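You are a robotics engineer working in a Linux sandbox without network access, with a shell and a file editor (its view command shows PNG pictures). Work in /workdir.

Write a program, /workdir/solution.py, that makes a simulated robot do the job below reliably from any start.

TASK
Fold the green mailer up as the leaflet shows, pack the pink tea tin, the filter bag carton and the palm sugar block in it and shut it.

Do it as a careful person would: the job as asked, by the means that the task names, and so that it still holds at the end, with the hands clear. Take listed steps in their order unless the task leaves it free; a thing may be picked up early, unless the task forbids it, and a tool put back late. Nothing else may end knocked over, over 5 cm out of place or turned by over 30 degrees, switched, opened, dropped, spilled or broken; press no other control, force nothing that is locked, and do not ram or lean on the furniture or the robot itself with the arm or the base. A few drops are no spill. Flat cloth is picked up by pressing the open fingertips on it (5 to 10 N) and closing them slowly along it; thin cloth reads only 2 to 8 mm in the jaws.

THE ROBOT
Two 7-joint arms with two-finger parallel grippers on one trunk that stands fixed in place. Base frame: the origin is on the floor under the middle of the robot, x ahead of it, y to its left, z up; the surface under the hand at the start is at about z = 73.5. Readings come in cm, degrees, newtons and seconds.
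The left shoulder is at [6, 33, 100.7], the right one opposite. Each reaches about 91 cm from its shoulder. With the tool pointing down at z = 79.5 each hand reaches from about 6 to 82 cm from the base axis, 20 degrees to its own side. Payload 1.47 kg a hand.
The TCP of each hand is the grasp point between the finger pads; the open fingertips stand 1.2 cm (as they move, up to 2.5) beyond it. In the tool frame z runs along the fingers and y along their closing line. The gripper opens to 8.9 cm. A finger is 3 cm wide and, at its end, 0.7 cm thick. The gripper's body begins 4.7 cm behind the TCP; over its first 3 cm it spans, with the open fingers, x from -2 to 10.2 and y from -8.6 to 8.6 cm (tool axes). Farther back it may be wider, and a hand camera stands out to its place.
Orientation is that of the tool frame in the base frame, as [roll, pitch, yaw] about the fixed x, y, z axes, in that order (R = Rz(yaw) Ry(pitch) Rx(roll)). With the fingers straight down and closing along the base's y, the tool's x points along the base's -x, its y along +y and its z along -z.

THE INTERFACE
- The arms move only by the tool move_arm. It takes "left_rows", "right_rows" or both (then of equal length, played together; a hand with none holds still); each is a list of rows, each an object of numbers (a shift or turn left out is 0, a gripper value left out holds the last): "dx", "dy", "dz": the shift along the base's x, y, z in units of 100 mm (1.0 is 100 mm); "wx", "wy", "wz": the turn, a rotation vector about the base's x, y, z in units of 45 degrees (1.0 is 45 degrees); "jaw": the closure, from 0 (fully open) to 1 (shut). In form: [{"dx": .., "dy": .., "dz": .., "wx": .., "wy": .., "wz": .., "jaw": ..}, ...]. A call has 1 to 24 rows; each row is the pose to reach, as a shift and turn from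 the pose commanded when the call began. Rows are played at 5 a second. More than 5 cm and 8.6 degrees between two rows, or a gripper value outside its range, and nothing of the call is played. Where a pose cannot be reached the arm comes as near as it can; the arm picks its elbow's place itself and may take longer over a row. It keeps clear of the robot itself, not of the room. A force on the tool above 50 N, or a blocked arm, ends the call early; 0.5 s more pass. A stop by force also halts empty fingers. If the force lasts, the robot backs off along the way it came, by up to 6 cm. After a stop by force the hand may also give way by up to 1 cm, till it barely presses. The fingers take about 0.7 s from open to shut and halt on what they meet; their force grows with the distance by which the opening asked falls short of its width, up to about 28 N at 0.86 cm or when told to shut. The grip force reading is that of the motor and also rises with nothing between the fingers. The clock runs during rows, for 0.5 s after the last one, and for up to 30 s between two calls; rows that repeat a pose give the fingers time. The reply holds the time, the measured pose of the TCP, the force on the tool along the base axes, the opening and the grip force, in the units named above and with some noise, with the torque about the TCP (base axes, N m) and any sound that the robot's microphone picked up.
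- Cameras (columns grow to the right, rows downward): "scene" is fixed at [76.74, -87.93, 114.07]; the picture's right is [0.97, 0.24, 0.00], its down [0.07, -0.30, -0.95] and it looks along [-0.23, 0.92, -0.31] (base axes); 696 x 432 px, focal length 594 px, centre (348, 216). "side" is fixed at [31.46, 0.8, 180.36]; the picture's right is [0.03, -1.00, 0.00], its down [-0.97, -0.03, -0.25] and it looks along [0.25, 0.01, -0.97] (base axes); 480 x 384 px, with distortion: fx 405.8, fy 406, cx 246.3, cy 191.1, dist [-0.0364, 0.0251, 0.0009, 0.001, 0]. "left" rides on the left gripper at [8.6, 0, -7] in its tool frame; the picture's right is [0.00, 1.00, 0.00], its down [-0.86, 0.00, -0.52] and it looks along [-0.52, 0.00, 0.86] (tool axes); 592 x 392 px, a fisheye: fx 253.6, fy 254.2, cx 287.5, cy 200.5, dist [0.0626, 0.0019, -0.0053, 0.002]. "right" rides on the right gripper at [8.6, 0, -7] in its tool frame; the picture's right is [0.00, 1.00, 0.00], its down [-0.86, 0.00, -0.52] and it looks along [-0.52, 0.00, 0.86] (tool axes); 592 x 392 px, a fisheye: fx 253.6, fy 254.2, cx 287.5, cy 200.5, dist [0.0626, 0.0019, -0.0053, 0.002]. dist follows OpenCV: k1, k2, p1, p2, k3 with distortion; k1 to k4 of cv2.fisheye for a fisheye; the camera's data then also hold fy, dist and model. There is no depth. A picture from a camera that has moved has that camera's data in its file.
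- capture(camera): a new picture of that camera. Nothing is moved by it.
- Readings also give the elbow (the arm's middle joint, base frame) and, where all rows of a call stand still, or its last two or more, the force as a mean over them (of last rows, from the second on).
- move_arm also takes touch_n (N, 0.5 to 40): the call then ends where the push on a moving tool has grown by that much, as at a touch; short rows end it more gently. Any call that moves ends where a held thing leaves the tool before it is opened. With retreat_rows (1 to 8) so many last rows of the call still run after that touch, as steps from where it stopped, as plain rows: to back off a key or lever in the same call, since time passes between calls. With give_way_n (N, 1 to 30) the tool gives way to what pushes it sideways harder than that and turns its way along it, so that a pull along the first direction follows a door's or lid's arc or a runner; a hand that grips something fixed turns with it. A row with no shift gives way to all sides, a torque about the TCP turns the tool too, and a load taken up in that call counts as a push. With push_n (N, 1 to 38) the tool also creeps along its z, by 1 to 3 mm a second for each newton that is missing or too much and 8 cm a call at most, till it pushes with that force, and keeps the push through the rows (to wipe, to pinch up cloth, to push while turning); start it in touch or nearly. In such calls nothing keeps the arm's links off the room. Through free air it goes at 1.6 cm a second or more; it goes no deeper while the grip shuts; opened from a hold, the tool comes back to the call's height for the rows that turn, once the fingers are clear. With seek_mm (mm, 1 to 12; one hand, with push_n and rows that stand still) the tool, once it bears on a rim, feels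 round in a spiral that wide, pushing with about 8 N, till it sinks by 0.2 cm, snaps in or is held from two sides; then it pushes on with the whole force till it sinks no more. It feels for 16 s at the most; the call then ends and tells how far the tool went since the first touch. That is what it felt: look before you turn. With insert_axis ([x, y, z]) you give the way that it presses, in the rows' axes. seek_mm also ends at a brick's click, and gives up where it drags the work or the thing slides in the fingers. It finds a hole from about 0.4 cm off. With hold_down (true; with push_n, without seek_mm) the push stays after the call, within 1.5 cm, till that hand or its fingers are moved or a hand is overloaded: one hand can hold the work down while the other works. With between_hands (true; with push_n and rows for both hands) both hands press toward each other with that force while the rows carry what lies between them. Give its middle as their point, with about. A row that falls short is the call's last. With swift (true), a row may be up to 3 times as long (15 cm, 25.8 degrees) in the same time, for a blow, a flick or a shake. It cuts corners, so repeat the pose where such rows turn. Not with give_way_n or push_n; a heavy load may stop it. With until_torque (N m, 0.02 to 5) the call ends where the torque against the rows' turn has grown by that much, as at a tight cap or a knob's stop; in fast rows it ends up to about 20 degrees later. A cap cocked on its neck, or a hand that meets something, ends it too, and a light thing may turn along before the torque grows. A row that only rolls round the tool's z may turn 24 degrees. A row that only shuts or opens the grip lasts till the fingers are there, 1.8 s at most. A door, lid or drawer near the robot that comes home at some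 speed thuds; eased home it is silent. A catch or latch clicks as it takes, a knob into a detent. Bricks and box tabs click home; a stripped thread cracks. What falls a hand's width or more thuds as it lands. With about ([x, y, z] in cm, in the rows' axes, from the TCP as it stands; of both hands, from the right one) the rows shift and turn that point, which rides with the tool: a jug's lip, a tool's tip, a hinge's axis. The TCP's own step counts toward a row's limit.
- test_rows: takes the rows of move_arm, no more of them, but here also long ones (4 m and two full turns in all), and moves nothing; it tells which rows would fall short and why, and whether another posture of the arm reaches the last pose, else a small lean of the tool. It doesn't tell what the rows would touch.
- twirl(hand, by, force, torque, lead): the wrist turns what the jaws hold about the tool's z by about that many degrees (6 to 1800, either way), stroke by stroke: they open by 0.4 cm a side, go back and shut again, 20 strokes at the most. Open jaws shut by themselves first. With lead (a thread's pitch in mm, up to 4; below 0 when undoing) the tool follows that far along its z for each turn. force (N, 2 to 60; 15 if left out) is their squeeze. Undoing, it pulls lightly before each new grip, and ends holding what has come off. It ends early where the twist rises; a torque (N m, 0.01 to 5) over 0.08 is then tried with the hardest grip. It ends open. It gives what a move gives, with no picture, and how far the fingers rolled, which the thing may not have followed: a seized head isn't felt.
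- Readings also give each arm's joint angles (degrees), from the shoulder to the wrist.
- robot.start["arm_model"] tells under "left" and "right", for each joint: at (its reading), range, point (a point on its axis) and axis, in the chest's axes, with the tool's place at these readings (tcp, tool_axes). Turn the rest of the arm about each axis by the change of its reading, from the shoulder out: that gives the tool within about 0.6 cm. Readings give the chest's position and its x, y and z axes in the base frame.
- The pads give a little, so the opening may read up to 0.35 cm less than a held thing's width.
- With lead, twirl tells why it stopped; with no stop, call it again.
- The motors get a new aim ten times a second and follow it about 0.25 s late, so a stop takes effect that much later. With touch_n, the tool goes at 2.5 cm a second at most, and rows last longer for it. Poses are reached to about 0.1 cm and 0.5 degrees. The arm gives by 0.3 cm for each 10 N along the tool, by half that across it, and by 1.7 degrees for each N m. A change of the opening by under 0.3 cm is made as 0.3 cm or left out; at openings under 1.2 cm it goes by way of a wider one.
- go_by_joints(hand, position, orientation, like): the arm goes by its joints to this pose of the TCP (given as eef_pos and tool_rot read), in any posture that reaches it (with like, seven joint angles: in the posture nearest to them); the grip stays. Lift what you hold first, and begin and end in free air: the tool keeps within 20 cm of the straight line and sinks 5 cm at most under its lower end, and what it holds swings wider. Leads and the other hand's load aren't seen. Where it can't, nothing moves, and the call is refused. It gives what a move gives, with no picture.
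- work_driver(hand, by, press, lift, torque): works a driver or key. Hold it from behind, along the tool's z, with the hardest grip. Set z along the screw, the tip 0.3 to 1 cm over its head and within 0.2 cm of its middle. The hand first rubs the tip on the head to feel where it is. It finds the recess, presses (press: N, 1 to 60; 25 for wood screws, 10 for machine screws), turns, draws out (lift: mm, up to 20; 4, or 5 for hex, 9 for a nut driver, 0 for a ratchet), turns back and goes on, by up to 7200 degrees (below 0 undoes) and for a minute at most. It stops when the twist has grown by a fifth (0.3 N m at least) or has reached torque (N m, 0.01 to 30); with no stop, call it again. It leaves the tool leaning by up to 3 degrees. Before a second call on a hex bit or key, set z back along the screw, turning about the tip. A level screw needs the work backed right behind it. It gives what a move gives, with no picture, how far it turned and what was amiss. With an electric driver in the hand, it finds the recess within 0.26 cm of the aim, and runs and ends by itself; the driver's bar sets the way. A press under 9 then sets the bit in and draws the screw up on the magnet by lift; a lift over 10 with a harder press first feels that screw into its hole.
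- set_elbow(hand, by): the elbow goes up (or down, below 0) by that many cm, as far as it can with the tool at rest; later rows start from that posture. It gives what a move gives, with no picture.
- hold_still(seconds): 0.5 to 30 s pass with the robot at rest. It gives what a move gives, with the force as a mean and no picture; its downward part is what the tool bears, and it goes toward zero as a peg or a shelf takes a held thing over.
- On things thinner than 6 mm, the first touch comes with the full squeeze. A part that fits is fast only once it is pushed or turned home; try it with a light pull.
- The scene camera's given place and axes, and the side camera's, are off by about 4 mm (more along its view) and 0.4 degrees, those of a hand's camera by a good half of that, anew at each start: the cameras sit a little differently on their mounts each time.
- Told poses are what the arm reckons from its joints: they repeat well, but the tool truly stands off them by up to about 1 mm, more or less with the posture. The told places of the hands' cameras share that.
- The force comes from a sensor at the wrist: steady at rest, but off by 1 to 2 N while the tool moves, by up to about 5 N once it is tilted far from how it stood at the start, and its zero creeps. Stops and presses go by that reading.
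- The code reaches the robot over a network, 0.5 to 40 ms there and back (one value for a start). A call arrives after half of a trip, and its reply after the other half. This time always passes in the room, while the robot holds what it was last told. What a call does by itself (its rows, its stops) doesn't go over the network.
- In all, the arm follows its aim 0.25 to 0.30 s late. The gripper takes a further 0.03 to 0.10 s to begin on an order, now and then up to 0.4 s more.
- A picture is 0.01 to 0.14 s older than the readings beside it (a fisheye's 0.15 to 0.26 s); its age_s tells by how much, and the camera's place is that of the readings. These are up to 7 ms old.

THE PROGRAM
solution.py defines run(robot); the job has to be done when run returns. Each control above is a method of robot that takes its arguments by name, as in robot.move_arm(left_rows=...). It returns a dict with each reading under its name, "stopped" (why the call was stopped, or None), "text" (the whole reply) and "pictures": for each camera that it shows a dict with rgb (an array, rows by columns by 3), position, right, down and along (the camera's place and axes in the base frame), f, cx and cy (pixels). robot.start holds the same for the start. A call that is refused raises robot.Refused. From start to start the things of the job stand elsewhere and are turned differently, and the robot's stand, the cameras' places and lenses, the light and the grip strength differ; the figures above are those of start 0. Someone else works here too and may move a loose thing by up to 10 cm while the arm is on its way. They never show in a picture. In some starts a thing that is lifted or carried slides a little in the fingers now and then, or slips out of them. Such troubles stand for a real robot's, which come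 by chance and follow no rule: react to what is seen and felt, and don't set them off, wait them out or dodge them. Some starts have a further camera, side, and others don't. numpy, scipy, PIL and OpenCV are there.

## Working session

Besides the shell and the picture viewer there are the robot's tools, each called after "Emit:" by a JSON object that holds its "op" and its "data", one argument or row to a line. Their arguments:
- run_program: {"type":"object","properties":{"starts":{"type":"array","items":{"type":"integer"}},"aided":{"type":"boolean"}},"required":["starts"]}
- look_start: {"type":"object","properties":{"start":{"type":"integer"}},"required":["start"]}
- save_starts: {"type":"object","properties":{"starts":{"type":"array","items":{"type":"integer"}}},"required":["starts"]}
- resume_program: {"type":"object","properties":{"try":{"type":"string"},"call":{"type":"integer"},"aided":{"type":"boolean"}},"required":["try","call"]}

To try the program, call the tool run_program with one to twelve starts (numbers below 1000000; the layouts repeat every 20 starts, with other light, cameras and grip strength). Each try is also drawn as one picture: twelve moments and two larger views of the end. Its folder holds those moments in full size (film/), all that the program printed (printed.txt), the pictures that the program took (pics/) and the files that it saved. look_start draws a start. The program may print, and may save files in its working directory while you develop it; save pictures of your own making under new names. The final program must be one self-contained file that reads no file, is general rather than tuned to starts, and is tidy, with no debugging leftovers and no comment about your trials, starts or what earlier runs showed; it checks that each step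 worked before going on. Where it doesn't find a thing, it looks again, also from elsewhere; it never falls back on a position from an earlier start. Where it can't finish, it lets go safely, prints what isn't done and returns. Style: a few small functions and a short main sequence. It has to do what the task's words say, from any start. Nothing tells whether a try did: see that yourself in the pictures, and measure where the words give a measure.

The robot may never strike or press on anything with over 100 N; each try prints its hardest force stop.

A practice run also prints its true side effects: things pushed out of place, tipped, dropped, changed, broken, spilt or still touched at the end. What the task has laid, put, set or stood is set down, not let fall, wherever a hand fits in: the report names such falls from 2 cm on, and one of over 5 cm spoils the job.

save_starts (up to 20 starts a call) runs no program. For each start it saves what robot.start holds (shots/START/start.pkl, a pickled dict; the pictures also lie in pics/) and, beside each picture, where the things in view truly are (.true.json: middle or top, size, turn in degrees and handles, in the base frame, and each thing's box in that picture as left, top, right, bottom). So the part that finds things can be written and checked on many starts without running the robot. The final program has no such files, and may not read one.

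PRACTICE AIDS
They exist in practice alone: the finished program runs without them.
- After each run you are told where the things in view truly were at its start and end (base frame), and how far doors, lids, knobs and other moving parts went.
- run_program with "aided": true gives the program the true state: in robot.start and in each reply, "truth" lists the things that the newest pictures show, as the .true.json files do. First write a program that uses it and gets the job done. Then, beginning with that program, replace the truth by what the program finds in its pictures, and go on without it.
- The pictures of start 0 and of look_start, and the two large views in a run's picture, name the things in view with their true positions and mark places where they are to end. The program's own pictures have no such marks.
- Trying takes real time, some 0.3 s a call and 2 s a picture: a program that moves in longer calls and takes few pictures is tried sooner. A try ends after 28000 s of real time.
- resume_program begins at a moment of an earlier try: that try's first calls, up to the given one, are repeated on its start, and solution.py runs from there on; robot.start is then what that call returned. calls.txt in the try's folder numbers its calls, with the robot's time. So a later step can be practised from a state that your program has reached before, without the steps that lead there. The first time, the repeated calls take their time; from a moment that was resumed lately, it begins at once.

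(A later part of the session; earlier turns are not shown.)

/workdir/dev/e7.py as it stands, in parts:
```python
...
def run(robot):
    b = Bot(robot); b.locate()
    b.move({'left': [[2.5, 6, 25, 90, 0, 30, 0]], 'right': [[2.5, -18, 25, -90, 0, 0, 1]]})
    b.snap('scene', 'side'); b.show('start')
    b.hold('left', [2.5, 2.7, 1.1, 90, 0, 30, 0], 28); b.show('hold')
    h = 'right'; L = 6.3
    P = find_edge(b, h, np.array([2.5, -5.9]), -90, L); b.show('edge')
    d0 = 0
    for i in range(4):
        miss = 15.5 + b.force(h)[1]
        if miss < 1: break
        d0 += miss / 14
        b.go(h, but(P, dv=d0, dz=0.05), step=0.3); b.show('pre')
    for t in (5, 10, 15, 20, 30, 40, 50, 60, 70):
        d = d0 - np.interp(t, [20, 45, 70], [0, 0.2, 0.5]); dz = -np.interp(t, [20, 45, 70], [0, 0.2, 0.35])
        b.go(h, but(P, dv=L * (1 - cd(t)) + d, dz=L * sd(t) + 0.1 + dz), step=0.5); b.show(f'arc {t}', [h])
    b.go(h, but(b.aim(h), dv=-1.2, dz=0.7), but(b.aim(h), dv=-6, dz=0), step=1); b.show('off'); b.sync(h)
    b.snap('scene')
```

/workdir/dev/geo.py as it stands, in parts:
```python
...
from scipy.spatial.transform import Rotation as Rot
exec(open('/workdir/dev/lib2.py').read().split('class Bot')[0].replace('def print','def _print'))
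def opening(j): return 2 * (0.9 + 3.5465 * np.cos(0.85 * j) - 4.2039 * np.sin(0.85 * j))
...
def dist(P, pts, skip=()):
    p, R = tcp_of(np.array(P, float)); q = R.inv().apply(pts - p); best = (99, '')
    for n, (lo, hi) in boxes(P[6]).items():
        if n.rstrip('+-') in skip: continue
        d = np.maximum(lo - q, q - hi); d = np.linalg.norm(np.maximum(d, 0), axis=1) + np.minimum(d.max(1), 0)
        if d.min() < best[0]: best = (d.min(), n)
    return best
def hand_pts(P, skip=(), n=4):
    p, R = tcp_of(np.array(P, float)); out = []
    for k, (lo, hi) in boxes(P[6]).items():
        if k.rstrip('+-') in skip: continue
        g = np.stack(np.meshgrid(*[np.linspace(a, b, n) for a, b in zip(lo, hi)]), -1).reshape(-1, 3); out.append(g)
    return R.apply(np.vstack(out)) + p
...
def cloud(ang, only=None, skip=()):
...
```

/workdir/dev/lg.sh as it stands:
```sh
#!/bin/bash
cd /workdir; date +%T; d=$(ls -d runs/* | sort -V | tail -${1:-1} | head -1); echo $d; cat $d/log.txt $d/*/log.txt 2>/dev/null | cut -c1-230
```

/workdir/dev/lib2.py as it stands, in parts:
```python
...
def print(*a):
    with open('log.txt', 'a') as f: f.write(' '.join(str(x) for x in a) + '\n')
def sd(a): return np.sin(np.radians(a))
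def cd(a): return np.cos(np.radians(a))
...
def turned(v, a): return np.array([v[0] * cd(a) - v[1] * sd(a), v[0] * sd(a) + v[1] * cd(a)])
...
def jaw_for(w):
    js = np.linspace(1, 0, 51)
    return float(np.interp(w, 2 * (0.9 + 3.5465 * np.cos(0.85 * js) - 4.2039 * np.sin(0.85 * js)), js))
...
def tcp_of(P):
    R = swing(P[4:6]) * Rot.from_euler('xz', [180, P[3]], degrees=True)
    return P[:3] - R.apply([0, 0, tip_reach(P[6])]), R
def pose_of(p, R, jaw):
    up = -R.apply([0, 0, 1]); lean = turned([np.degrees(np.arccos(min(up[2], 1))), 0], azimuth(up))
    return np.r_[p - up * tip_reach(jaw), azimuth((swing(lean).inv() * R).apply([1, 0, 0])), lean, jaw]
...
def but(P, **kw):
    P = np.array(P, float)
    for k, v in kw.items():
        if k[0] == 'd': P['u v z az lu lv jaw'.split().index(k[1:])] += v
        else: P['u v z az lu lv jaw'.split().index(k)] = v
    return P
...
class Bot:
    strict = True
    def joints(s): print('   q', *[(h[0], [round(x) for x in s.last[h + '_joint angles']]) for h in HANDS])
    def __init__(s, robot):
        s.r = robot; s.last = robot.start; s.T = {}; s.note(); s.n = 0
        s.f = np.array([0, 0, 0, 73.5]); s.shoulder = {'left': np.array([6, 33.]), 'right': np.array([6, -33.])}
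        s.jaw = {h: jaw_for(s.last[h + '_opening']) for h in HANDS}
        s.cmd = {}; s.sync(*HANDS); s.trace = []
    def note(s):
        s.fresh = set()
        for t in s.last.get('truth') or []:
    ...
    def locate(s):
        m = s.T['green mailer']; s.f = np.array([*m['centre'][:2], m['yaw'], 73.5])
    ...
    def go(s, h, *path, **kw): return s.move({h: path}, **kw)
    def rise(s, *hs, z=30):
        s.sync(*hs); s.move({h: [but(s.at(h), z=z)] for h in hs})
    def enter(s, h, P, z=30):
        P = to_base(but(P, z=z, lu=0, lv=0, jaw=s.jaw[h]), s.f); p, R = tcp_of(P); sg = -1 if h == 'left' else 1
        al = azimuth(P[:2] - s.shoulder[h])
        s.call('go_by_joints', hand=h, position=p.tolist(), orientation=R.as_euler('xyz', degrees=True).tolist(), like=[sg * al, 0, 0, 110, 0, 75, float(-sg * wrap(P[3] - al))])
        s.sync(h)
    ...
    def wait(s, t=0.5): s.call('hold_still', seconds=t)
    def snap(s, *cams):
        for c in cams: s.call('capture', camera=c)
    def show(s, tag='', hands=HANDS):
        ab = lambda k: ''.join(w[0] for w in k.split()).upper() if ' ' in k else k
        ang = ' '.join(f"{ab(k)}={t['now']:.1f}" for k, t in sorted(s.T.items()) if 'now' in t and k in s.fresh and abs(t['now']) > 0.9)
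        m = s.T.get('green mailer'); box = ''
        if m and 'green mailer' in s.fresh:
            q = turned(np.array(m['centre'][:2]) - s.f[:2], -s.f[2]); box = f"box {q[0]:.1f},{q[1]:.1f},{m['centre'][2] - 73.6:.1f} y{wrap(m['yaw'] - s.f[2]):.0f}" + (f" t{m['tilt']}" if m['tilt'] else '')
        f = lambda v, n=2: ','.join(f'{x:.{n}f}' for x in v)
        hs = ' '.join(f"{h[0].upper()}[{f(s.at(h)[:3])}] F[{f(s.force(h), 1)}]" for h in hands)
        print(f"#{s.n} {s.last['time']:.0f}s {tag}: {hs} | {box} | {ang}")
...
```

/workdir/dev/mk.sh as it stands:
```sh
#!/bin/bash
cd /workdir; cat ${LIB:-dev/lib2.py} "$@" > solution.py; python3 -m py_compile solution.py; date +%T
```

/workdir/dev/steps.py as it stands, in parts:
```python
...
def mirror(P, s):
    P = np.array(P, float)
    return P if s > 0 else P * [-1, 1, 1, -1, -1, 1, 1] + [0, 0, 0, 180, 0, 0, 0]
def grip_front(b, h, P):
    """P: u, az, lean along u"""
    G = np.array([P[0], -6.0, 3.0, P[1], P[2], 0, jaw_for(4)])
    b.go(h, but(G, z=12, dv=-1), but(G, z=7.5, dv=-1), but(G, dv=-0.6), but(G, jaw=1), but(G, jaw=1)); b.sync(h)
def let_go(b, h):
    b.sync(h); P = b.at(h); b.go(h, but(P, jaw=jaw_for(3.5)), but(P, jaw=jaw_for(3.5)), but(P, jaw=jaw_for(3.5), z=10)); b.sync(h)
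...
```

```bash
cd /workdir && dev/lg.sh | cut -c1-190
```

```text
16:09:29
runs/036_start16
   q ('l', [-83, -28, 69, 151, -102, -32, 104]) ('r', [16, 38, 36, 114, -10, 16, 142])
#3 173s up: L[-8.98,-3.11,30.02] F[-0.4,0.3,-1.1] R[4.13,-5.90,30.04] F[0.1,0.1,0.0] | box 0.0,0.0,0.0 y0 | BW=87.9 FW=90.0 LBE=89.5 LIW=98.9 LLW=1.2 LOW=89.6 LWT=80.3 RFE=-23.6
   q ('l', [-85, -44, 51, 123, -127, -69, 132]) ('r', [4, 14, 50, 98, 5, 53, 139])
#4 174s in: L[-8.98,-3.10,29.99] F[-0.4,0.6,-0.8] R[18.01,-3.99,29.99] F[-0.1,0.0,0.1] | box 0.0,0.0,0.0 y0 | FW=90.0 LBE=89.5 LIW=98.9 LLW=1.2 LOW=89.6 LWT=80.3 RBE=-15.9 RFE=-23.6
   q ('l', [-85, -44, 51, 123, -127, -69, 132]) ('r', [42, 8, 2, 92, 0, 80, 134])
#5 178s in: L[-7.98,-7.05,30.00] F[0.1,-0.1,0.2] R[18.00,-3.99,30.01] F[0.0,0.0,0.0] | box 0.0,0.0,0.0 y0 | FW=90.0 LBE=89.5 LIW=98.9 LLW=1.2 LOW=89.6 LWT=80.3 RBE=-15.9 RFE=-23.6
   q ('l', [5, -25, 1, 126, 0, 79, 96]) ('r', [42, 8, 2, 92, 0, 80, 134])
#7 181s held: L[-4.02,-5.92,2.98] F[0.9,0.8,0.2] R[18.00,-4.00,30.01] F[-0.1,-0.1,0.0] | box -0.0,-0.1,0.1 y0 | BW=88.1 FW=90.0 LBE=89.5 LIW=98.9 LLW=1.2 LOW=89.6 LWT=80.4 RFE=-23.6
   q ('l', [13, 3, -12, 149, 47, 37, 51]) ('r', [42, 8, 2, 92, 0, 80, 134])
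#11 191s held: L[-3.97,-5.78,3.02] F[1.0,2.6,0.9] R[6.11,4.25,3.03] F[-0.2,-1.9,0.3] | box 0.0,0.1,0.1 y1 | BW=87.2 FW=89.6 LBE=89.5 LIW=98.9 LOW=89.6 LWT=80.4 lid=-2.0 RBE=160.1 RLW=-1.7
#12 193s rest: R[12.47,-0.05,8.01] F[-0.0,-0.1,-0.4] | box 0.0,0.0,0.1 y0 | FW=90.0 LBE=89.5 LIW=98.9 LOW=89.6 LWT=80.4 RBE=92.5 RFE=-23.6 RLW=-1.5
   q ('l', [13, 3, -12, 149, 47, 37, 51]) ('r', [65, 22, -22, 119, 41, 25, 101])
#15 201s held: L[-4.04,-5.87,2.98] F[0.9,-0.2,0.3] R[6.78,-2.92,2.31] F[0.1,0.9,0.1] | box 0.0,0.0,0.0 y0 | BW=87.9 FW=90.1 LBE=89.5 LIW=98.9 LOW=89.6 LWT=80.4 RBE=92.5 RFE=151.6 RLW=-1.5
#16 203s rest: R[12.99,-2.03,7.96] F[0.0,0.0,-0.2] | box 0.0,0.0,0.1 y0 | FW=90.1 LBE=89.5 LIW=98.9 LOW=89.6 LWT=80.4 RBE=92.5 RFE=87.4 RLW=-1.5
   q ('l', [13, 3, -12, 149, 47, 37, 51]) ('r', [69, 26, -27, 109, 25, 44, 117])
#20 206s tilted: L[-4.39,-5.85,3.67] F[1.2,1.1,-1.0] R[24.99,-0.04,1.25] F[0.2,0.3,-0.1] | box -0.1,0.0,1.2 y0 t7 | BW=87.9 FW=90.1 LBE=89.5 LIW=98.9 LOW=89.6 LWT=80.4 lid=-1.4 RFE=87.3
#21 208s under: R[21.71,-0.03,1.40] F[1.6,0.2,-0.1] | box -0.2,0.0,1.2 y0 t7 | BW=88.0 FW=90.1 LBE=89.5 LIW=98.9 LOW=89.6 LWT=80.4 lid=-1.4 RFE=87.3 ROW=1.7
#22 209s down: L[-4.04,-5.88,3.01] F[-0.3,0.8,-0.1] R[21.13,-0.04,2.60] F[1.0,-0.1,-0.7] | box -0.1,0.0,0.1 y1 | BW=88.0 FW=90.1 LBE=89.5 LIW=98.9 LOW=89.6 LWT=80.4 RBE=92.4 RFE=87.3 RIW=7.8
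#30 216s sweep: R[7.89,0.01,7.17] F[1.3,1.0,2.8] | box -0.1,0.1,0.1 y0 | FW=89.9 LBE=89.5 LIW=98.9 LOW=89.6 LWT=80.4 RBE=92.4 RFE=90.1 RIW=10.5 RLW=-1.5 ROW=90.4 RWT=74.0
#31 217s sweep: R[7.73,0.01,6.15] F[0.7,0.4,2.8] | box -0.1,0.1,0.1 y0 | FW=89.9 LBE=89.5 LIW=98.8 LOW=89.6 LWT=80.4 RBE=92.4 RFE=90.1 RIW=9.9 RLW=-1.5 ROW=90.4 RWT=94.2
#32 218s sweep: R[7.32,0.14,5.24] F[0.2,1.5,5.8] | box -0.1,0.1,0.1 y0 | FW=89.9 LBE=89.5 LIW=98.8 LOW=89.6 LWT=80.4 RBE=92.0 RFE=90.0 RIW=17.1 RLW=-1.5 ROW=90.4 RWT=99.7
#33 220s sweep: R[7.42,-0.00,3.35] F[0.5,0.6,2.3] | box -0.1,0.1,0.1 y0 | BW=88.0 FW=89.9 LBE=89.5 LIW=98.8 LOW=89.6 LWT=80.4 RBE=91.2 RFE=90.0 RIW=47.0 ROW=90.4 RWT=98.9
#35 221s pinch 3.28: R[7.75,-0.02,3.19] F[-0.1,0.2,0.8] | box 0.0,0.1,0.1 y0 | FW=89.9 LBE=89.5 LIW=98.8 LOW=89.6 LWT=80.4 RBE=91.1 RFE=89.8 RIW=49.6 RLW=-1.4 ROW=90.2 RWT=98.9
#36 222s pinch 2.39: R[8.23,-0.04,3.17] F[-0.1,-0.8,0.2] | box 0.0,0.1,0.1 y0 | FW=89.9 LBE=89.5 LIW=98.8 LOW=89.6 LWT=80.4 RBE=90.7 RFE=89.8 RIW=60.2 RLW=-1.4 ROW=90.2 RWT=99.0
#37 223s pinch 2.20: R[8.44,-0.02,3.26] F[-2.7,-0.6,0.4] | box 0.0,0.1,0.1 y0 | FW=89.9 LBE=89.5 LIW=98.8 LOW=89.6 LWT=80.4 RBE=89.5 RFE=89.5 RIW=66.5 RLW=-1.4 ROW=89.1 RWT=95.4
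#38 225s pinch 2.04: R[8.62,-0.07,3.35] F[-4.4,-0.2,1.1] | box 0.1,0.1,0.1 y0 | FW=89.8 LBE=89.5 LIW=98.8 LOW=89.6 LWT=80.4 RBE=89.5 RFE=89.5 RIW=74.2 RLW=-1.4 ROW=89.0 RWT=89.9
#39 225s pinch 2.04: R[8.62,-0.10,3.38] F[-5.1,-0.4,1.2] | box 0.1,0.1,0.1 y0 | FW=89.8 LBE=89.5 LIW=98.8 LOW=89.6 LWT=80.4 RBE=89.5 RFE=89.5 RIW=75.0 RLW=-1.4 ROW=89.0 RWT=89.4
#43 228s held: L[-3.86,-5.86,3.01] F[5.0,1.1,0.1] R[8.68,-0.09,3.37] F[-4.3,-0.6,1.5] | box 0.1,0.1,0.1 y0 | FW=89.8 LBE=89.5 LFE=89.5 LIW=98.8 LOW=89.6 LWT=80.4 RBE=89.4 RFE=89.5 RIW=78.9 R
#47 230s free: L[-4.00,-5.85,3.00] F[0.8,0.8,0.0] R[8.93,-3.03,9.94] F[0.2,0.3,-0.2] | box 0.0,0.1,0.1 y0 | FW=89.8 LBE=89.5 LIW=98.8 LOW=89.6 LWT=80.4 RBE=89.5 RFE=89.5 RIW=96.6 RLW=-1.4 RO
   q ('l', [13, 3, -11, 149, 47, 36, 51]) ('r', [110, 38, -59, 116, 15, 28, 49])
```

```bash
cd /workdir && sed -n 134,142p runs/036_start16/calls.txt; cat > dev/e15.py <<'E'
def main(b):
    b.snap('side'); b.locate(); h = 'right'; s = 1; M = lambda *P: mirror(P, s)
    b.show('start')
    b.go(h, M(7.5, 0, 1.8, 90, 0, -28, jaw_for(4.4)), step=1); b.show('low', [h])
    for w in (3.5, 2.6, 1.9, 1.3, 0):
        b.go(h, M(min(9.45 - (w - 0.25) / 2, 9), 0, 1.8, 90, 0, -28, jaw_for(w))); b.show('pinch %.2f' % b.last[h + '_opening'], [h])
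    for i in range(4):
        b.wait(0.5); b.show('pinch %.2f' % b.last[h + '_opening'], [h])
    b.go(h, M(8.97, 0, 1.8, 90, 0, -28, jaw_for(3)), M(8.97, 0, 1.8, 90, 0, -28, jaw_for(3)), M(8.97, -3, 10, 90, 0, -28, jaw_for(3))); b.snap('scene', 'side', h); b.show('free')
E
python3 - <<'E'
s=open('/workdir/dev/lib2.py').read()
s=s.replace("abs(t['now']) > 0.9)","abs(t['now']) > 0.9 and (not s.only or ab(k) in s.only))").replace("    strict = True\n","    strict = True; only = ()\n")
open('/workdir/dev/lib2.py','w').write(s)
E
sed -i "s/b.show('start')/b.only = 'RIW ROW RWT'.split(); b.show('start')/" dev/e15.py
dev/mk.sh dev/steps.py dev/e15.py
```

```text
134 216.4 s move_arm
135 217.4 s move_arm
136 218.4 s move_arm
137 220.1 s move_arm
138 220.1 s capture
139 220.8 s move_arm
140 222.1 s move_arm
141 223.3 s move_arm
142 224.6 s move_arm
16:10:31
```

Emit:
{"op": "resume_program", "data": {
  "try": "036_start16",
  "call": 138,
  "aided": true
}}

```text
start 16: the program ran to its end; ended at 237 s after 15 calls; force stops 0; side effects: mailer front is still touched; picture: runs/037_start16/film.png
truly, at the start (base frame, cm): green mailer middle [50.2, 12.3, 73.6], turned 1.0 degrees; pink tea tin middle [57.5, -29.0, 75.4], turned 13.0 degrees; green mailer inside top [50.2, 12.7, 73.8], turned 1.0 degrees; filter bag carton middle [56.1, -20.1, 75.3], turned 4.0 degrees; palm sugar block middle [54.7, -11.2, 75.3], turned 12.0 degrees; order board middle [56.1, -20.1, 73.9], turned 9.0 degrees; green mailer left outer wall middle [37.7, 12.0, 73.6], turned to -0.0 degrees (shut 90.0, open 0.0); green mailer left wall top middle [34.2, 11.9, 73.6], turned to -0.0 degrees (shut 90.0, open 0.0); green mailer left inner wall middle [30.8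, 11.9, 73.6], turned to -0.0 degrees (shut 90.0, open 0.0); green mailer left back ear middle [38.4, 21.0, 73.6], turned to 0.0 degrees (shut 90.0, open 0.0); green mailer left front ear middle [38.8, 3.1, 73.6], turned to -0.0 degrees (shut 90.0, open 0.0); green mailer front wall middle [50.4, 3.3, 73.6], turned to 0.0 degrees (shut 90.0, open 0.0); green mailer back wall middle [50.0, 21.4, 73.6], turned to -0.0 degrees (shut 90.0, open 0.0); green mailer right front ear middle [62.0, 3.7, 73.6], turned to -0.0 degrees (shut 90.0, open 0.0); green mailer left lid wing middle [39.3, 30.1, 73.6], turned to 0.0 degrees (shut 90.0, open 0.0); green mailer lid middle [49.8, 30.3, 73.6], turned to -0.0 degrees (shut 90.0, open 0.0)
truly, at the end (base frame, cm): green mailer middle [47.6, 20.9, 73.7], turned -90.0 degrees; pink tea tin middle [57.5, -29.0, 75.4], turned 13.0 degrees; green mailer inside top [48.0, 20.9, 73.8], turned -90.0 degrees; filter bag carton middle [56.1, -20.1, 75.3], turned 4.0 degrees; palm sugar block middle [54.7, -11.2, 75.3], turned 12.0 degrees; green mailer front wall middle [41.8, 20.9, 76.8], turned to 89.9 degrees (shut 90.0, open 0.0); green mailer right wall top middle [47.7, 11.9, 80.1], turned to 75.4 degrees (shut 90.0, open 0.0); green mailer left inner wall middle [47.6, 29.5, 77.0], turned to 98.8 degrees (shut 90.0, open 0.0); green mailer left wall top middle [47.6, 29.9, 80.0], turned to 80.4 degrees (shut 90.0, open 0.0); green mailer left outer wall middle [47.6, 30.3, 76.8], turned to 89.6 degrees (shut 90.0, open 0.0); green mailer right front ear middle [44.4, 11.9, 76.7], turned to 89.5 degrees (shut 90.0, open 0.0); green mailer right inner wall middle [47.7, 12.3, 77.0], turned to 103.8 degrees (shut 90.0, open 0.0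); green mailer right outer wall middle [47.7, 11.6, 76.8], turned to 89.7 degrees (shut 90.0, open 0.0); green mailer left back ear middle [51.0, 29.9, 76.8], turned to 89.5 degrees (shut 90.0, open 0.0); green mailer right lid wing middle [54.2, 10.4, 85.7], turned to -1.4 degrees (shut 90.0, open 0.0); green mailer right back ear middle [51.0, 11.9, 76.8], turned to 89.5 degrees (shut 90.0, open 0.0)
truly, parts that move: green mailer left outer wall turns from 90 (shut) to 0 (open) degrees: -0 at the start, -0 to 89.6 on the way, 89.6 at the end; green mailer left wall top turns from 90 (shut) to 0 (open) degrees: -0 at the start, -0 to 80.4 on the way, 80.4 at the end; green mailer left inner wall turns from 90 (shut) to 0 (open) degrees: -0 at the start, -0 to 98.9 on the way, 98.8 at the end; green mailer left back ear turns from 90 (shut) to 0 (open) degrees: 0 at the start, 0 to 89.5 on the way, 89.5 at the end; green mailer left front ear turns from 90 (shut) to 0 (open) degrees: -0 at the start, -0 to -0 on the way, -0 at the end; green mailer front wall turns from 90 (shut) to 0 (open) degrees: 0 at the start, 0 to 90.1 on the way, 89.9 at the end; green mailer back wall turns from 90 (shut) to 0 (open) degrees: -0 at the start, -0 to 88.1 on the way, 88.1 at the end; green mailer right front ear turns from 90 (shut) to 0 (open) degrees: -0 at the start, -23.6 to 152.1 on the way, 89.5 at the end
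```

```bash
cd /workdir && dev/lg.sh | cut -c1-190
```

```text
16:11:56
runs/037_start16
#1 220s start: L[-3.92,-5.92,3.00] F[-0.4,0.4,-0.4] R[7.51,-0.09,3.34] F[0.5,0.6,2.3] | box 0.0,0.0,0.1 y0 | RIW=46.8 ROW=90.4 RWT=98.9
#2 222s low: R[7.58,-0.05,1.61] F[-2.0,-0.9,-1.1] | box 0.1,-0.0,0.1 y0 | RIW=50.9 ROW=88.9 RWT=98.1
#3 222s pinch 3.21: R[7.93,0.03,1.58] F[0.4,-0.3,0.0] | box 0.0,0.0,0.1 y1 | RIW=60.2 ROW=89.0 RWT=98.1
#4 223s pinch 2.60: R[8.30,-0.04,1.64] F[-0.3,-0.6,-1.5] | box 0.1,-0.0,0.2 y0 | RIW=73.2 ROW=89.0 RWT=90.6
#5 224s pinch 1.96: R[8.60,0.00,1.67] F[-1.3,-0.6,-0.5] | box 0.1,-0.0,0.1 y0 | RIW=92.8 ROW=89.1 RWT=77.2
#6 225s pinch 1.44: R[8.93,-0.07,1.67] F[-1.9,-0.4,0.0] | box 0.2,-0.1,0.1 y0 | RIW=104.4 ROW=89.6 RWT=70.6
#7 231s pinch 0.97: R[9.05,-0.02,1.70] F[-0.2,-1.1,0.9] | box 0.1,-0.0,0.1 y0 | RIW=110.4 ROW=90.0 RWT=69.7
#8 232s pinch 0.97: R[9.05,-0.02,1.70] F[-0.3,-1.1,1.0] | box 0.1,-0.0,0.1 y0 | RIW=110.4 ROW=90.0 RWT=69.7
#9 233s pinch 0.97: R[9.05,-0.02,1.70] F[-0.2,-1.1,0.9] | box 0.1,-0.0,0.1 y0 | RIW=110.3 ROW=90.0 RWT=69.7
#10 234s pinch 0.97: R[9.05,-0.02,1.70] F[-0.3,-1.1,0.8] | box 0.1,-0.0,0.1 y0 | RIW=110.3 ROW=90.0 RWT=69.7
#11 235s pinch 0.97: R[9.05,-0.02,1.70] F[-0.3,-1.3,0.9] | box 0.1,-0.0,0.1 y0 | RIW=110.3 ROW=90.0 RWT=69.7
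#15 237s free: L[-3.89,-5.93,3.02] F[0.8,0.4,-0.1] R[9.11,-3.00,9.80] F[-0.2,0.0,-0.5] | box 0.1,-0.1,0.1 y0 | RIW=103.8 ROW=89.7 RWT=75.4
```

```bash
cd /workdir && tail -2 runs/037_start16/calls.txt; cat > dev/e15.py <<'E'
def main(b):
    b.snap('side'); b.locate(); h = 'right'; s = 1; M = lambda *P: mirror(P, s)
    b.only = 'RIW ROW RWT'.split(); b.show('start')
    b.go(h, M(8.7, 0, 9, 90, 0, -28, 1), M(8.7, 0, 7.9, 90, 0, -28, 1))
    for n in (4, 4, 4, 4):
        b.go(h, M(8.7, 0, 6.5, 90, 0, -28, 1), step=0.2, touch_n=n); b.show('press', [h])
    for z in (7.1, 6.9, 6.7):
        b.go(h, M(8.7, 0, z, 90, 0, -28, 1)); b.show('press', [h])
    b.go(h, M(8.7, -3, 10, 90, 0, -28, 1)); b.snap('scene', 'side', h); b.show('free')
E
dev/mk.sh dev/steps.py dev/e15.py
```

```text
152 236.9 s capture
153 236.9 s capture
16:12:28
```

Emit:
{"op": "resume_program", "data": {
  "try": "037_start16",
  "call": 153,
  "aided": true
}}

```text
start 16: the program ran to its end; ended at 247 s after 13 calls; force stops 0; side effects: mailer front is still touched; picture: runs/038_start16/film.png
truly, at the start (base frame, cm): green mailer middle [50.2, 12.3, 73.6], turned 1.0 degrees; pink tea tin middle [57.5, -29.0, 75.4], turned 13.0 degrees; green mailer inside top [50.2, 12.7, 73.8], turned 1.0 degrees; filter bag carton middle [56.1, -20.1, 75.3], turned 4.0 degrees; palm sugar block middle [54.7, -11.2, 75.3], turned 12.0 degrees; order board middle [56.1, -20.1, 73.9], turned 9.0 degrees; green mailer left outer wall middle [37.7, 12.0, 73.6], turned to -0.0 degrees (shut 90.0, open 0.0); green mailer left wall top middle [34.2, 11.9, 73.6], turned to -0.0 degrees (shut 90.0, open 0.0); green mailer left inner wall middle [30.8, 11.9, 73.6], turned to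 -0.0 degrees (shut 90.0, open 0.0); green mailer left back ear middle [38.4, 21.0, 73.6], turned to 0.0 degrees (shut 90.0, open 0.0); green mailer left front ear middle [38.8, 3.1, 73.6], turned to -0.0 degrees (shut 90.0, open 0.0); green mailer front wall middle [50.4, 3.3, 73.6], turned to 0.0 degrees (shut 90.0, open 0.0); green mailer back wall middle [50.0, 21.4, 73.6], turned to -0.0 degrees (shut 90.0, open 0.0); green mailer right front ear middle [62.0, 3.7, 73.6], turned to -0.0 degrees (shut 90.0, open 0.0); green mailer left lid wing middle [39.3, 30.1, 73.6], turned to 0.0 degrees (shut 90.0, open 0.0); green mailer lid middle [49.8, 30.3, 73.6], turned to -0.0 degrees (shut 90.0, open 0.0)
truly, at the end (base frame, cm): green mailer middle [47.6, 20.8, 73.7], turned -90.0 degrees; pink tea tin middle [57.5, -29.0, 75.4], turned 13.0 degrees; green mailer inside top [48.0, 20.8, 73.8], turned -90.0 degrees; filter bag carton middle [56.1, -20.1, 75.3], turned 4.0 degrees; palm sugar block middle [54.7, -11.2, 75.3], turned 12.0 degrees; green mailer front wall middle [41.7, 20.8, 76.8], turned to 90.0 degrees (shut 90.0, open 0.0); green mailer right wall top middle [47.7, 11.8, 80.0], turned to 80.5 degrees (shut 90.0, open 0.0); green mailer left inner wall middle [47.6, 29.5, 77.0], turned to 98.8 degrees (shut 90.0, open 0.0); green mailer left wall top middle [47.6, 29.8, 80.0], turned to 80.4 degrees (shut 90.0, open 0.0); green mailer left outer wall middle [47.6, 30.2, 76.8], turned to 89.6 degrees (shut 90.0, open 0.0); green mailer right inner wall middle [47.7, 12.2, 77.0], turned to 98.7 degrees (shut 90.0, open 0.0); green mailer right outer wall middle [47.7, 11.5, 76.8], turned to 89.6 degrees (shut 90.0, open 0.0); green mailer left back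 ear middle [50.9, 29.8, 76.7], turned to 89.5 degrees (shut 90.0, open 0.0); green mailer right lid wing middle [53.9, 10.3, 85.8], turned to -1.4 degrees (shut 90.0, open 0.0); green mailer back wall middle [53.6, 20.8, 76.8], turned to 89.2 degrees (shut 90.0, open 0.0); green mailer lid middle [53.8, 20.8, 85.7], turned to -1.2 degrees (shut 90.0, open 0.0)
truly, parts that move: green mailer left outer wall turns from 90 (shut) to 0 (open) degrees: -0 at the start, -0 to 89.6 on the way, 89.6 at the end; green mailer left wall top turns from 90 (shut) to 0 (open) degrees: -0 at the start, -0 to 80.4 on the way, 80.4 at the end; green mailer left inner wall turns from 90 (shut) to 0 (open) degrees: -0 at the start, -0 to 98.8 on the way, 98.8 at the end; green mailer left back ear turns from 90 (shut) to 0 (open) degrees: 0 at the start, 0 to 89.5 on the way, 89.5 at the end; green mailer left front ear turns from 90 (shut) to 0 (open) degrees: -0 at the start, -0 to 89.5 on the way, 89.5 at the end; green mailer front wall turns from 90 (shut) to 0 (open) degrees: 0 at the start, 0 to 90 on the way, 90 at the end; green mailer back wall turns from 90 (shut) to 0 (open) degrees: -0 at the start, -0 to 89.2 on the way, 89.2 at the end; green mailer right front ear turns from 90 (shut) to 0 (open) degrees: -0 at the start, -0 to -0 on the way, -0 at the end
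```

```bash
cd /workdir && dev/lg.sh | cut -c1-190
```

```text
16:13:21
runs/038_start16
#1 237s start: L[-4.00,-5.84,3.01] F[0.8,0.3,0.0] R[8.98,-2.90,9.81] F[-0.2,0.0,-0.2] | box 0.0,0.0,0.1 y0 | RIW=103.8 ROW=89.7 RWT=75.4
   ! 3 heard: click, click
#3 240s press: R[8.49,-0.02,7.40] F[-1.1,-0.3,1.8] | box 0.0,0.0,0.1 y0 | RIW=98.7 ROW=89.6 RWT=80.5
#4 241s press: R[8.57,0.04,7.39] F[-2.2,0.1,1.8] | box 0.1,0.1,0.1 y0 | RIW=98.7 ROW=89.6 RWT=80.5
#5 242s press: R[8.57,0.01,7.38] F[-1.3,-0.1,2.2] | box 0.1,-0.0,0.1 y0 | RIW=98.7 ROW=89.6 RWT=80.5
#6 244s press: R[8.54,-0.03,7.40] F[-1.1,-0.1,2.4] | box 0.1,-0.0,0.1 y0 | RIW=98.7 ROW=89.6 RWT=80.5
#7 244s press: R[8.55,-0.03,7.35] F[-3.3,-0.8,4.7] | box 0.1,-0.0,0.1 y0 | RIW=98.7 ROW=89.6 RWT=80.5
#8 245s press: R[8.55,-0.04,7.30] F[-2.3,-2.2,8.0] | box 0.1,-0.0,0.1 y0 | RIW=98.7 ROW=89.6 RWT=80.5
#9 246s press: R[8.53,-0.03,7.27] F[-1.8,-2.9,9.8] | box 0.1,-0.0,0.1 y0 | RIW=98.7 ROW=89.6 RWT=80.5
#13 247s free: L[-3.93,-5.86,3.01] F[0.7,0.5,-0.1] R[8.88,-2.98,9.91] F[-0.0,-0.1,0.0] | box 0.1,-0.0,0.1 y0 | RIW=98.7 ROW=89.6 RWT=80.5
```

```bash
cd /workdir
python3 - <<'E'
s=open('/workdir/dev/steps.py').read()
a=s.index("    for w in (3.5, 2.6, 1.9, 1.3, 0):")
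s=s[:a]+'''    b.go(h, M(7.5, 0, 1.8, 90, 0, -28, jaw_for(4.4)), *[M(min(9.45 - (w - 0.25) / 2, 9), 0, 1.8, 90, 0, -28, jaw_for(w)) for w in (3.5, 3, 2.6, 2.2, 1.9, 1.6, 1.3, 1.1, 0, 0)], step=1); b.show('pinch %.2f' % b.last[h + '_opening'], [h])
    b.go(h, M(8.97, 0, 1.8, 90, 0, -28, jaw_for(3)), M(8.97, 0, 1.8, 90, 0, -28, jaw_for(3)), M(8.97, -1, 9.5, 90, 0, -28, jaw_for(3)), M(8.7, 0, 9, 90, 0, -28, 1), M(8.7, 0, 7.9, 90, 0, -28, 1))
    b.go(h, M(8.7, 0, 6.9, 90, 0, -28, 1), step=0.2); b.show('press', [h])
    b.go(h, M(9, -3, 10, 90, 0, -28, 1)); b.show('free')
def turn_u(P, a, centre):
    """The pose turned forward (top toward -v) by a about the line along u through centre (v, z)."""
    p, R = tcp_of(np.array(P, float)); Q = Rot.from_euler('x', a, degrees=True); c = np.r_[0, centre]
    return pose_of(Q.apply(p - c) + c, Q * R, P[6])
LID_HINGE, TUCK_HINGE = (6.0, 6.45), (6.0, 17.92)
def on_lid(P, lid): return turn_u(P, lid, LID_HINGE)
def on_tuck(P, lid, tuck): return on_lid(turn_u(P, tuck, TUCK_HINGE), lid)
def crease_tuck(b, h, s):
    G = mirror([3, 6.15, 20.1, 0, 35, 0, 1], s); O = but(G, jaw=jaw_for(5)); up = lambda P, d: but(P, du=s * d * sd(35), dz=d * cd(35))
    b.go(h, up(O, 8), O, G, G); b.show('gripped %.2f' % b.last[h + '_opening'], [h])
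    for k in (0.25, 0.5, 0.75, 1):
        b.go(h, *[on_tuck(G, -35 * q, 110 * q) for q in np.linspace(k - 0.25, k, 6)[1:]]); b.show('bend', [h]); b.joints()
    b.wait(4); b.snap('scene'); b.show('held', [h])
    b.go(h, *[on_tuck(G, l, t) for l, t in zip(np.linspace(-35, -8, 7), np.linspace(110, 66, 7))]); b.show('back', [h])
    b.go(h, *[on_tuck(P, -8, 66) for P in (O, O, but(O, du=9 * s, dz=3))]); b.snap('scene'); b.show('free', [h]); b.joints()
'''
open('/workdir/dev/steps.py','w').write(s)
E
cat > dev/s3.py <<'E'
exec(open('/workdir/dev/geo.py').read()); exec(open('/workdir/dev/steps.py').read())
A=dict(front=90,back=89,fearL=90,fearR=90,bearL=90,bearR=90,outerL=90,outerR=90,topL=80,topR=80,innerL=99,innerR=99)
HOLD=np.array([-4,-6,3,180,-25,0,1.]); hp=hand_pts(HOLD)
G=np.array([3,6.15,20.1,0,35,0,1.])
for q in np.linspace(0,1,5):
    P=on_tuck(G,-35*q,110*q); a={**A,'lid':-35*q,'tuck':110*q}
    print(P.round(1), dist(P,cloud(a,skip=['tuck'])), dist(P,hp))
P=on_tuck(but(G,jaw=jaw_for(5)),-8,66); print(P.round(1),dist(P,hp))
E
python3 dev/s3.py
cat > dev/e16.py <<'E'
def main(b):
    b.snap('side'); b.locate(); h = 'right'; b.only = 'lid TF BW RLW LLW'.split()
    b.go(h, [16, -3, 14, 90, 10, -10, 1]); b.rise(h); b.enter(h, [14, 3, 0, 0, 0, 0, 1])
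    crease_tuck(b, h, 1)
E
dev/mk.sh dev/steps.py dev/e16.py
```

```text
[ 3.   6.2 20.1  0.  35.   0.   1. ] (np.float64(1.294105559221458), 'tip-') (np.float64(11.045546249372316), 'tip+')
[  3.    7.2  19.9   6.   35.6 -16.3   1. ] (np.float64(1.390056867772559), 'tip-') (np.float64(11.325808745199893), 'tip+')
[  3.    8.2  19.2  12.2  37.3 -32.5   1. ] (np.float64(1.4639377089073977), 'tip+') (np.float64(10.773098119139192), 'knuckle+')
[  3.    9.3  18.1  19.1  40.5 -48.1   1. ] (np.float64(1.498675272237738), 'tip+') (np.float64(9.896225075489397), 'knuckle+')
[  3.   10.5  16.6  27.2  45.6 -63.    1. ] (np.float64(1.251055813070718), 'tip+') (np.float64(8.329849050318664), 'bbox')
[  3.    5.8  19.1  19.8  40.9 -49.6   0.5] (np.float64(8.36756629989255), 'root2+')
16:20:58
```

Emit:
{"op": "resume_program", "data": {
  "try": "038_start16",
  "call": 166,
  "aided": true
}}

```text
start 16: the program ran to its end; ended at 271 s after 14 calls; force stops 0; side effects: mailer front is still touched; picture: runs/039_start16/film.png
truly, at the start (base frame, cm): green mailer middle [50.2, 12.3, 73.6], turned 1.0 degrees; pink tea tin middle [57.5, -29.0, 75.4], turned 13.0 degrees; green mailer inside top [50.2, 12.7, 73.8], turned 1.0 degrees; filter bag carton middle [56.1, -20.1, 75.3], turned 4.0 degrees; palm sugar block middle [54.7, -11.2, 75.3], turned 12.0 degrees; order board middle [56.1, -20.1, 73.9], turned 9.0 degrees; green mailer left outer wall middle [37.7, 12.0, 73.6], turned to -0.0 degrees (shut 90.0, open 0.0); green mailer left wall top middle [34.2, 11.9, 73.6], turned to -0.0 degrees (shut 90.0, open 0.0); green mailer left inner wall middle [30.8, 11.9, 73.6], turned to -0.0 degrees (shut 90.0, open 0.0); green mailer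 left back ear middle [38.4, 21.0, 73.6], turned to 0.0 degrees (shut 90.0, open 0.0); green mailer left front ear middle [38.8, 3.1, 73.6], turned to -0.0 degrees (shut 90.0, open 0.0); green mailer front wall middle [50.4, 3.3, 73.6], turned to 0.0 degrees (shut 90.0, open 0.0); green mailer back wall middle [50.0, 21.4, 73.6], turned to -0.0 degrees (shut 90.0, open 0.0); green mailer right front ear middle [62.0, 3.7, 73.6], turned to -0.0 degrees (shut 90.0, open 0.0); green mailer left lid wing middle [39.3, 30.1, 73.6], turned to 0.0 degrees (shut 90.0, open 0.0); green mailer lid middle [49.8, 30.3, 73.6], turned to -0.0 degrees (shut 90.0, open 0.0)
truly, at the end (base frame, cm): green mailer middle [47.6, 20.8, 73.7], turned -90.0 degrees; pink tea tin middle [57.5, -29.0, 75.4], turned 13.0 degrees; green mailer inside top [48.0, 20.8, 73.8], turned -90.0 degrees; filter bag carton middle [56.1, -20.1, 75.3], turned 4.0 degrees; palm sugar block middle [54.7, -11.2, 75.3], turned 12.0 degrees; green mailer front wall middle [41.7, 20.8, 76.8], turned to 90.1 degrees (shut 90.0, open 0.0); green mailer left inner wall middle [47.6, 29.4, 77.0], turned to 98.8 degrees (shut 90.0, open 0.0); green mailer left wall top middle [47.6, 29.8, 80.0], turned to 80.5 degrees (shut 90.0, open 0.0); green mailer left outer wall middle [47.6, 30.2, 76.8], turned to 89.6 degrees (shut 90.0, open 0.0); green mailer left back ear middle [50.9, 29.8, 76.7], turned to 89.5 degrees (shut 90.0, open 0.0); green mailer right lid wing middle [54.5, 10.3, 85.7], turned to -1.4 degrees (shut 90.0, open 0.0); green mailer back wall middle [53.5, 20.8, 76.8], turned to 89.6 degrees (shut 90.0, open 0.0); green mailer tuck flap middle [53.1, 20.8, 93.0], turned to 60.7 degrees (shut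 90.0, open 0.0); green mailer right inner wall middle [47.6, 12.2, 77.0], turned to 98.7 degrees (shut 90.0, open 0.0); green mailer right wall top middle [47.6, 11.8, 80.0], turned to 80.5 degrees (shut 90.0, open 0.0); green mailer lid middle [54.4, 20.8, 85.6], turned to -8.2 degrees (shut 90.0, open 0.0)
truly, parts that move: green mailer left outer wall turns from 90 (shut) to 0 (open) degrees: -0 at the start, -0 to 89.6 on the way, 89.6 at the end; green mailer left wall top turns from 90 (shut) to 0 (open) degrees: -0 at the start, -0 to 80.5 on the way, 80.5 at the end; green mailer left inner wall turns from 90 (shut) to 0 (open) degrees: -0 at the start, -0 to 98.8 on the way, 98.8 at the end; green mailer left back ear turns from 90 (shut) to 0 (open) degrees: 0 at the start, 0 to 89.5 on the way, 89.5 at the end; green mailer left front ear turns from 90 (shut) to 0 (open) degrees: -0 at the start, -0 to -0 on the way, -0 at the end; green mailer front wall turns from 90 (shut) to 0 (open) degrees: 0 at the start, 0 to 90.1 on the way, 90.1 at the end; green mailer back wall turns from 90 (shut) to 0 (open) degrees: -0 at the start, -0 to 89.6 on the way, 89.6 at the end; green mailer right front ear turns from 90 (shut) to 0 (open) degrees: -0 at the start, -0 to -0 on the way, -0 at the end
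```

```bash
cd /workdir && dev/lg.sh | cut -c1-190
```

```text
16:21:56
runs/039_start16
#5 255s gripped 0.28: R[2.99,6.17,20.08] F[-0.0,-0.1,-0.1] | box 0.0,0.0,0.1 y0 | BW=89.4 LLW=1.1 RLW=-1.4
#6 257s bend: R[2.93,7.12,19.92] F[-0.8,-2.4,0.2] | box 0.0,0.2,0.1 y0 | BW=87.5 lid=-4.1 RLW=-1.4 TF=25.0
   q ('l', [13, 3, -11, 149, 47, 36, 52]) ('r', [39, 24, 6, 103, 34, 20, 99])
#7 258s bend: R[2.91,8.15,19.30] F[-0.4,-1.9,2.1] | box 0.0,0.2,0.1 y0 t1 | BW=85.8 lid=-9.3 RLW=-1.4 TF=51.0
   q ('l', [13, 3, -11, 149, 47, 36, 52]) ('r', [39, 25, 12, 111, 34, -6, 89])
#8 260s bend: R[2.92,9.27,18.31] F[-2.0,-2.4,3.5] | box 0.0,0.2,0.1 y0 t1 | BW=84.3 lid=-15.3 RLW=-1.4 TF=77.7
   q ('l', [13, 3, -11, 149, 47, 36, 52]) ('r', [36, 34, 18, 114, 26, -34, 85])
#9 262s bend: R[2.93,10.46,16.89] F[-2.5,-1.6,3.9] | box 0.0,0.2,0.1 y0 t1 | BW=84.7 lid=-24.5 RLW=-1.4 TF=105.8
   q ('l', [13, 3, -11, 149, 47, 36, 52]) ('r', [39, 48, 14, 110, 17, -58, 81])
#11 266s held: R[2.94,10.47,16.86] F[-2.4,-1.4,3.3] | box 0.0,0.2,0.1 y0 t1 | BW=85.1 lid=-25.3 RLW=-1.4 TF=106.2
#12 268s back: R[3.01,5.85,19.00] F[-0.6,0.1,-0.1] | box 0.0,0.0,0.1 y0 | BW=89.5 lid=-8.3 RLW=-1.4 TF=66.8
#14 271s free: R[11.93,3.29,20.66] F[-0.1,0.0,-0.1] | box 0.0,0.0,0.1 y0 | BW=89.6 lid=-8.2 RLW=-1.4 TF=60.7
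   q ('l', [13, 3, -11, 149, 46, 37, 52]) ('r', [25, 18, 25, 140, 17, -42, 94])
```

```bash
cd /workdir && cat >> dev/steps.py <<'E'
def wing_pose(a, lid, s, back=0):
    """Pose whose finger tip bears on the outer face of a wing that stands at a degrees."""
    toward = np.interp(a, [0, 70, 155], [25, -20, -62]); r = 4.0
    tip = np.array([8.2, 6.0]) + turned([r, 0.95 + back], -a)
    return mirror(on_lid([*tip, 12.3, toward, *turned([55, 0], toward), 1], lid), s)
def wing(b, h, s, lid):
    W = lambda a, back=0: wing_pose(a, lid, s, back)
    b.go(h, but(W(0, 2.5), du=6 * s, dz=3), W(0, 2.5), W(0))
    for A in ((10, 20, 30, 40, 50), (60, 70, 80, 90, 100), (110, 120, 130, 140, 150, 155)):
        b.go(h, *[W(a) for a in A]); b.show('wing', [h])
    b.wait(5); b.snap('scene'); b.show('held', [h])
    b.go(h, *[W(a) for a in (140, 125, 110, 95, 80)], but(W(80), du=5 * s, dz=2)); b.snap('scene'); b.show('free', [h]); b.joints()
E
cat > dev/s3.py <<'E'
exec(open('/workdir/dev/geo.py').read()); exec(open('/workdir/dev/steps.py').read())
A=dict(front=90,back=90,fearL=90,fearR=90,bearL=90,bearR=90,outerL=90,outerR=90,topL=80,topR=80,innerL=99,innerR=99,lid=-5,tuck=61)
HOLD=np.array([-4,-6,3,180,-25,0,1.]); hp=hand_pts(HOLD)
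f=lambda d:'%.2f %s'%d
for al in (0,20,40,60,80,100,120,140,155):
    P=wing_pose(al,-5,1); a={**A,'wingR':al}
    print(al,P.round(1), f(dist(P,cloud(a,only=['wingR']))), '|',f(dist(P,cloud(a,only=['wingR']),skip=['tip','finger'])),'|',f(dist(P,cloud(a,skip=['wingR']))), '|',f(dist(P,hp)))
E
python3 dev/s3.py
```

```text
0 [12.2  7.5 12.2 22.6 50.5 26.9  1. ] -0.01 finger+ | 1.88 root+ | 3.18 tip- | 18.12 tip+
20 [12.3  6.  12.3  9.6 54.2 15.   1. ] 0.09 finger+ | 2.03 root+ | 3.06 tip- | 17.32 tip+
40 [11.9  4.7 12.4 -3.3 55.   2.7  1. ] 0.12 tip+ | 2.20 root+ | 2.97 tip- | 16.22 tip+
60 [ 11.    3.5  12.5 -16.1  53.1  -9.4   1. ] 0.10 tip+ | 2.37 root+ | 2.90 tip- | 14.92 tip+
80 [  9.8   2.7  12.6 -27.3  49.3 -19.5   1. ] 0.14 tip+ | 2.59 root+ | 2.87 tip- | 13.53 tip+
100 [  8.4   2.4  12.6 -36.9  44.4 -27.5   1. ] 0.17 tip+ | 2.87 root+ | 2.90 tip- | 12.10 finger+
120 [  7.    2.6  12.6 -46.5  38.3 -34.5   1. ] 0.20 tip+ | 3.13 root+ | 2.70 tip- | 10.01 knuckle+
140 [  5.7   3.2  12.6 -56.1  31.1 -40.4   1. ] 0.21 tip+ | 3.39 root+ | 2.09 tip- | 7.85 knuckle+
155 [  5.    4.   12.5 -63.2  25.2 -43.9   1. ] 0.20 tip- | 3.30 root- | 1.34 tip- | 6.40 knuckle+
```

```bash
cd /workdir && tail -1 runs/039_start16/calls.txt; cat > dev/e17.py <<'E'
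def main(b):
    b.snap('side'); b.locate(); h = 'right'; b.only = 'lid TF BW RLW LLW'.split()
    b.go(h, [20, 3, 24, 10, 30, -10, 1]); b.rise(h); b.enter(h, [22, 8, 0, 20, 0, 0, 1])
    wing(b, h, 1, -6)
    b.rise(h); b.enter(h, [14, -8, 0, 0, 0, 0, 1])
    let_go(b, 'left'); b.go('left', [-14, -7, 14, 180, -25, 0, 1]); b.rise('left'); b.enter('left', [-22, 8, 0, 160, 0, 0, 1]); b.snap('side'); b.locate()
    grip_front(b, 'right', (4, 0, 25)); b.show('held'); b.snap('scene'); b.locate()
    wing(b, 'left', -1, -6)
    b.snap('scene', 'side')
E
dev/mk.sh dev/steps.py dev/e17.py
```

```text
180 271.1 s capture
16:22:40
```

Emit:
{"op": "resume_program", "data": {
  "try": "039_start16",
  "call": 180,
  "aided": true
}}

```text
start 16: the program ran to its end; ended at 325 s after 31 calls; force stops 0; side effects: mailer front is still touched; picture: runs/040_start16/film.png
truly, at the start (base frame, cm): green mailer middle [50.2, 12.3, 73.6], turned 1.0 degrees; pink tea tin middle [57.5, -29.0, 75.4], turned 13.0 degrees; green mailer inside top [50.2, 12.7, 73.8], turned 1.0 degrees; filter bag carton middle [56.1, -20.1, 75.3], turned 4.0 degrees; palm sugar block middle [54.7, -11.2, 75.3], turned 12.0 degrees; order board middle [56.1, -20.1, 73.9], turned 9.0 degrees; green mailer left outer wall middle [37.7, 12.0, 73.6], turned to -0.0 degrees (shut 90.0, open 0.0); green mailer left wall top middle [34.2, 11.9, 73.6], turned to -0.0 degrees (shut 90.0, open 0.0); green mailer left inner wall middle [30.8, 11.9, 73.6], turned to -0.0 degrees (shut 90.0, open 0.0); green mailer left back ear middle [38.4, 21.0, 73.6], turned to 0.0 degrees (shut 90.0, open 0.0); green mailer left front ear middle [38.8, 3.1, 73.6], turned to -0.0 degrees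 (shut 90.0, open 0.0); green mailer front wall middle [50.4, 3.3, 73.6], turned to 0.0 degrees (shut 90.0, open 0.0); green mailer back wall middle [50.0, 21.4, 73.6], turned to -0.0 degrees (shut 90.0, open 0.0); green mailer right front ear middle [62.0, 3.7, 73.6], turned to -0.0 degrees (shut 90.0, open 0.0); green mailer left lid wing middle [39.3, 30.1, 73.6], turned to 0.0 degrees (shut 90.0, open 0.0); green mailer lid middle [49.8, 30.3, 73.6], turned to -0.0 degrees (shut 90.0, open 0.0)
truly, at the end (base frame, cm): green mailer middle [47.4, 20.8, 73.7], turned -90.0 degrees; pink tea tin middle [57.5, -29.0, 75.4], turned 13.0 degrees; filter bag carton middle [56.1, -20.1, 75.3], turned 4.0 degrees; palm sugar block middle [54.7, -11.2, 75.3], turned 12.0 degrees; green mailer front wall middle [41.5, 20.8, 76.8], turned to 89.9 degrees (shut 90.0, open 0.0); green mailer right inner wall middle [47.4, 12.2, 77.0], turned to 98.7 degrees (shut 90.0, open 0.0); green mailer right wall top middle [47.4, 11.8, 80.0], turned to 80.6 degrees (shut 90.0, open 0.0); green mailer right outer wall middle [47.4, 11.5, 76.8], turned to 89.6 degrees (shut 90.0, open 0.0); green mailer left lid wing middle [51.5, 29.1, 85.9], turned to 88.1 degrees (shut 90.0, open 0.0); green mailer right back ear middle [50.8, 11.8, 76.7], turned to 89.5 degrees (shut 90.0, open 0.0); green mailer left wall top middle [47.4, 29.8, 80.0], turned to 80.5 degrees (shut 90.0, open 0.0); green mailer right lid wing middle [51.5, 12.4, 85.9], turned to 84.8 degrees (shut 90.0, open 0.0); green mailer back wall middle [53.4, 20.8, 76.8], turned to 89.1 degrees (shut 90.0, open 0.0); green mailer left outer wall middle [47.4, 30.2, 76.8], turned to 89.6 degrees (shut 90.0, open 0.0); green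 mailer left inner wall middle [47.4, 29.5, 77.0], turned to 98.7 degrees (shut 90.0, open 0.0); green mailer lid middle [53.8, 20.8, 85.7], turned to -2.8 degrees (shut 90.0, open 0.0)
truly, parts that move: green mailer left outer wall turns from 90 (shut) to 0 (open) degrees: -0 at the start, -0 to 89.6 on the way, 89.6 at the end; green mailer left wall top turns from 90 (shut) to 0 (open) degrees: -0 at the start, -0 to 80.5 on the way, 80.5 at the end; green mailer left inner wall turns from 90 (shut) to 0 (open) degrees: -0 at the start, -0 to 98.8 on the way, 98.7 at the end; green mailer left back ear turns from 90 (shut) to 0 (open) degrees: 0 at the start, 0 to 89.5 on the way, 89.5 at the end; green mailer left front ear turns from 90 (shut) to 0 (open) degrees: -0 at the start, -0 to -0 on the way, -0 at the end; green mailer front wall turns from 90 (shut) to 0 (open) degrees: 0 at the start, 0 to 91.2 on the way, 89.9 at the end; green mailer back wall turns from 90 (shut) to 0 (open) degrees: -0 at the start, -0 to 91.2 on the way, 89.1 at the end; green mailer right front ear turns from 90 (shut) to 0 (open) degrees: -0 at the start, -0 to -0 on the way, -0 at the end
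```

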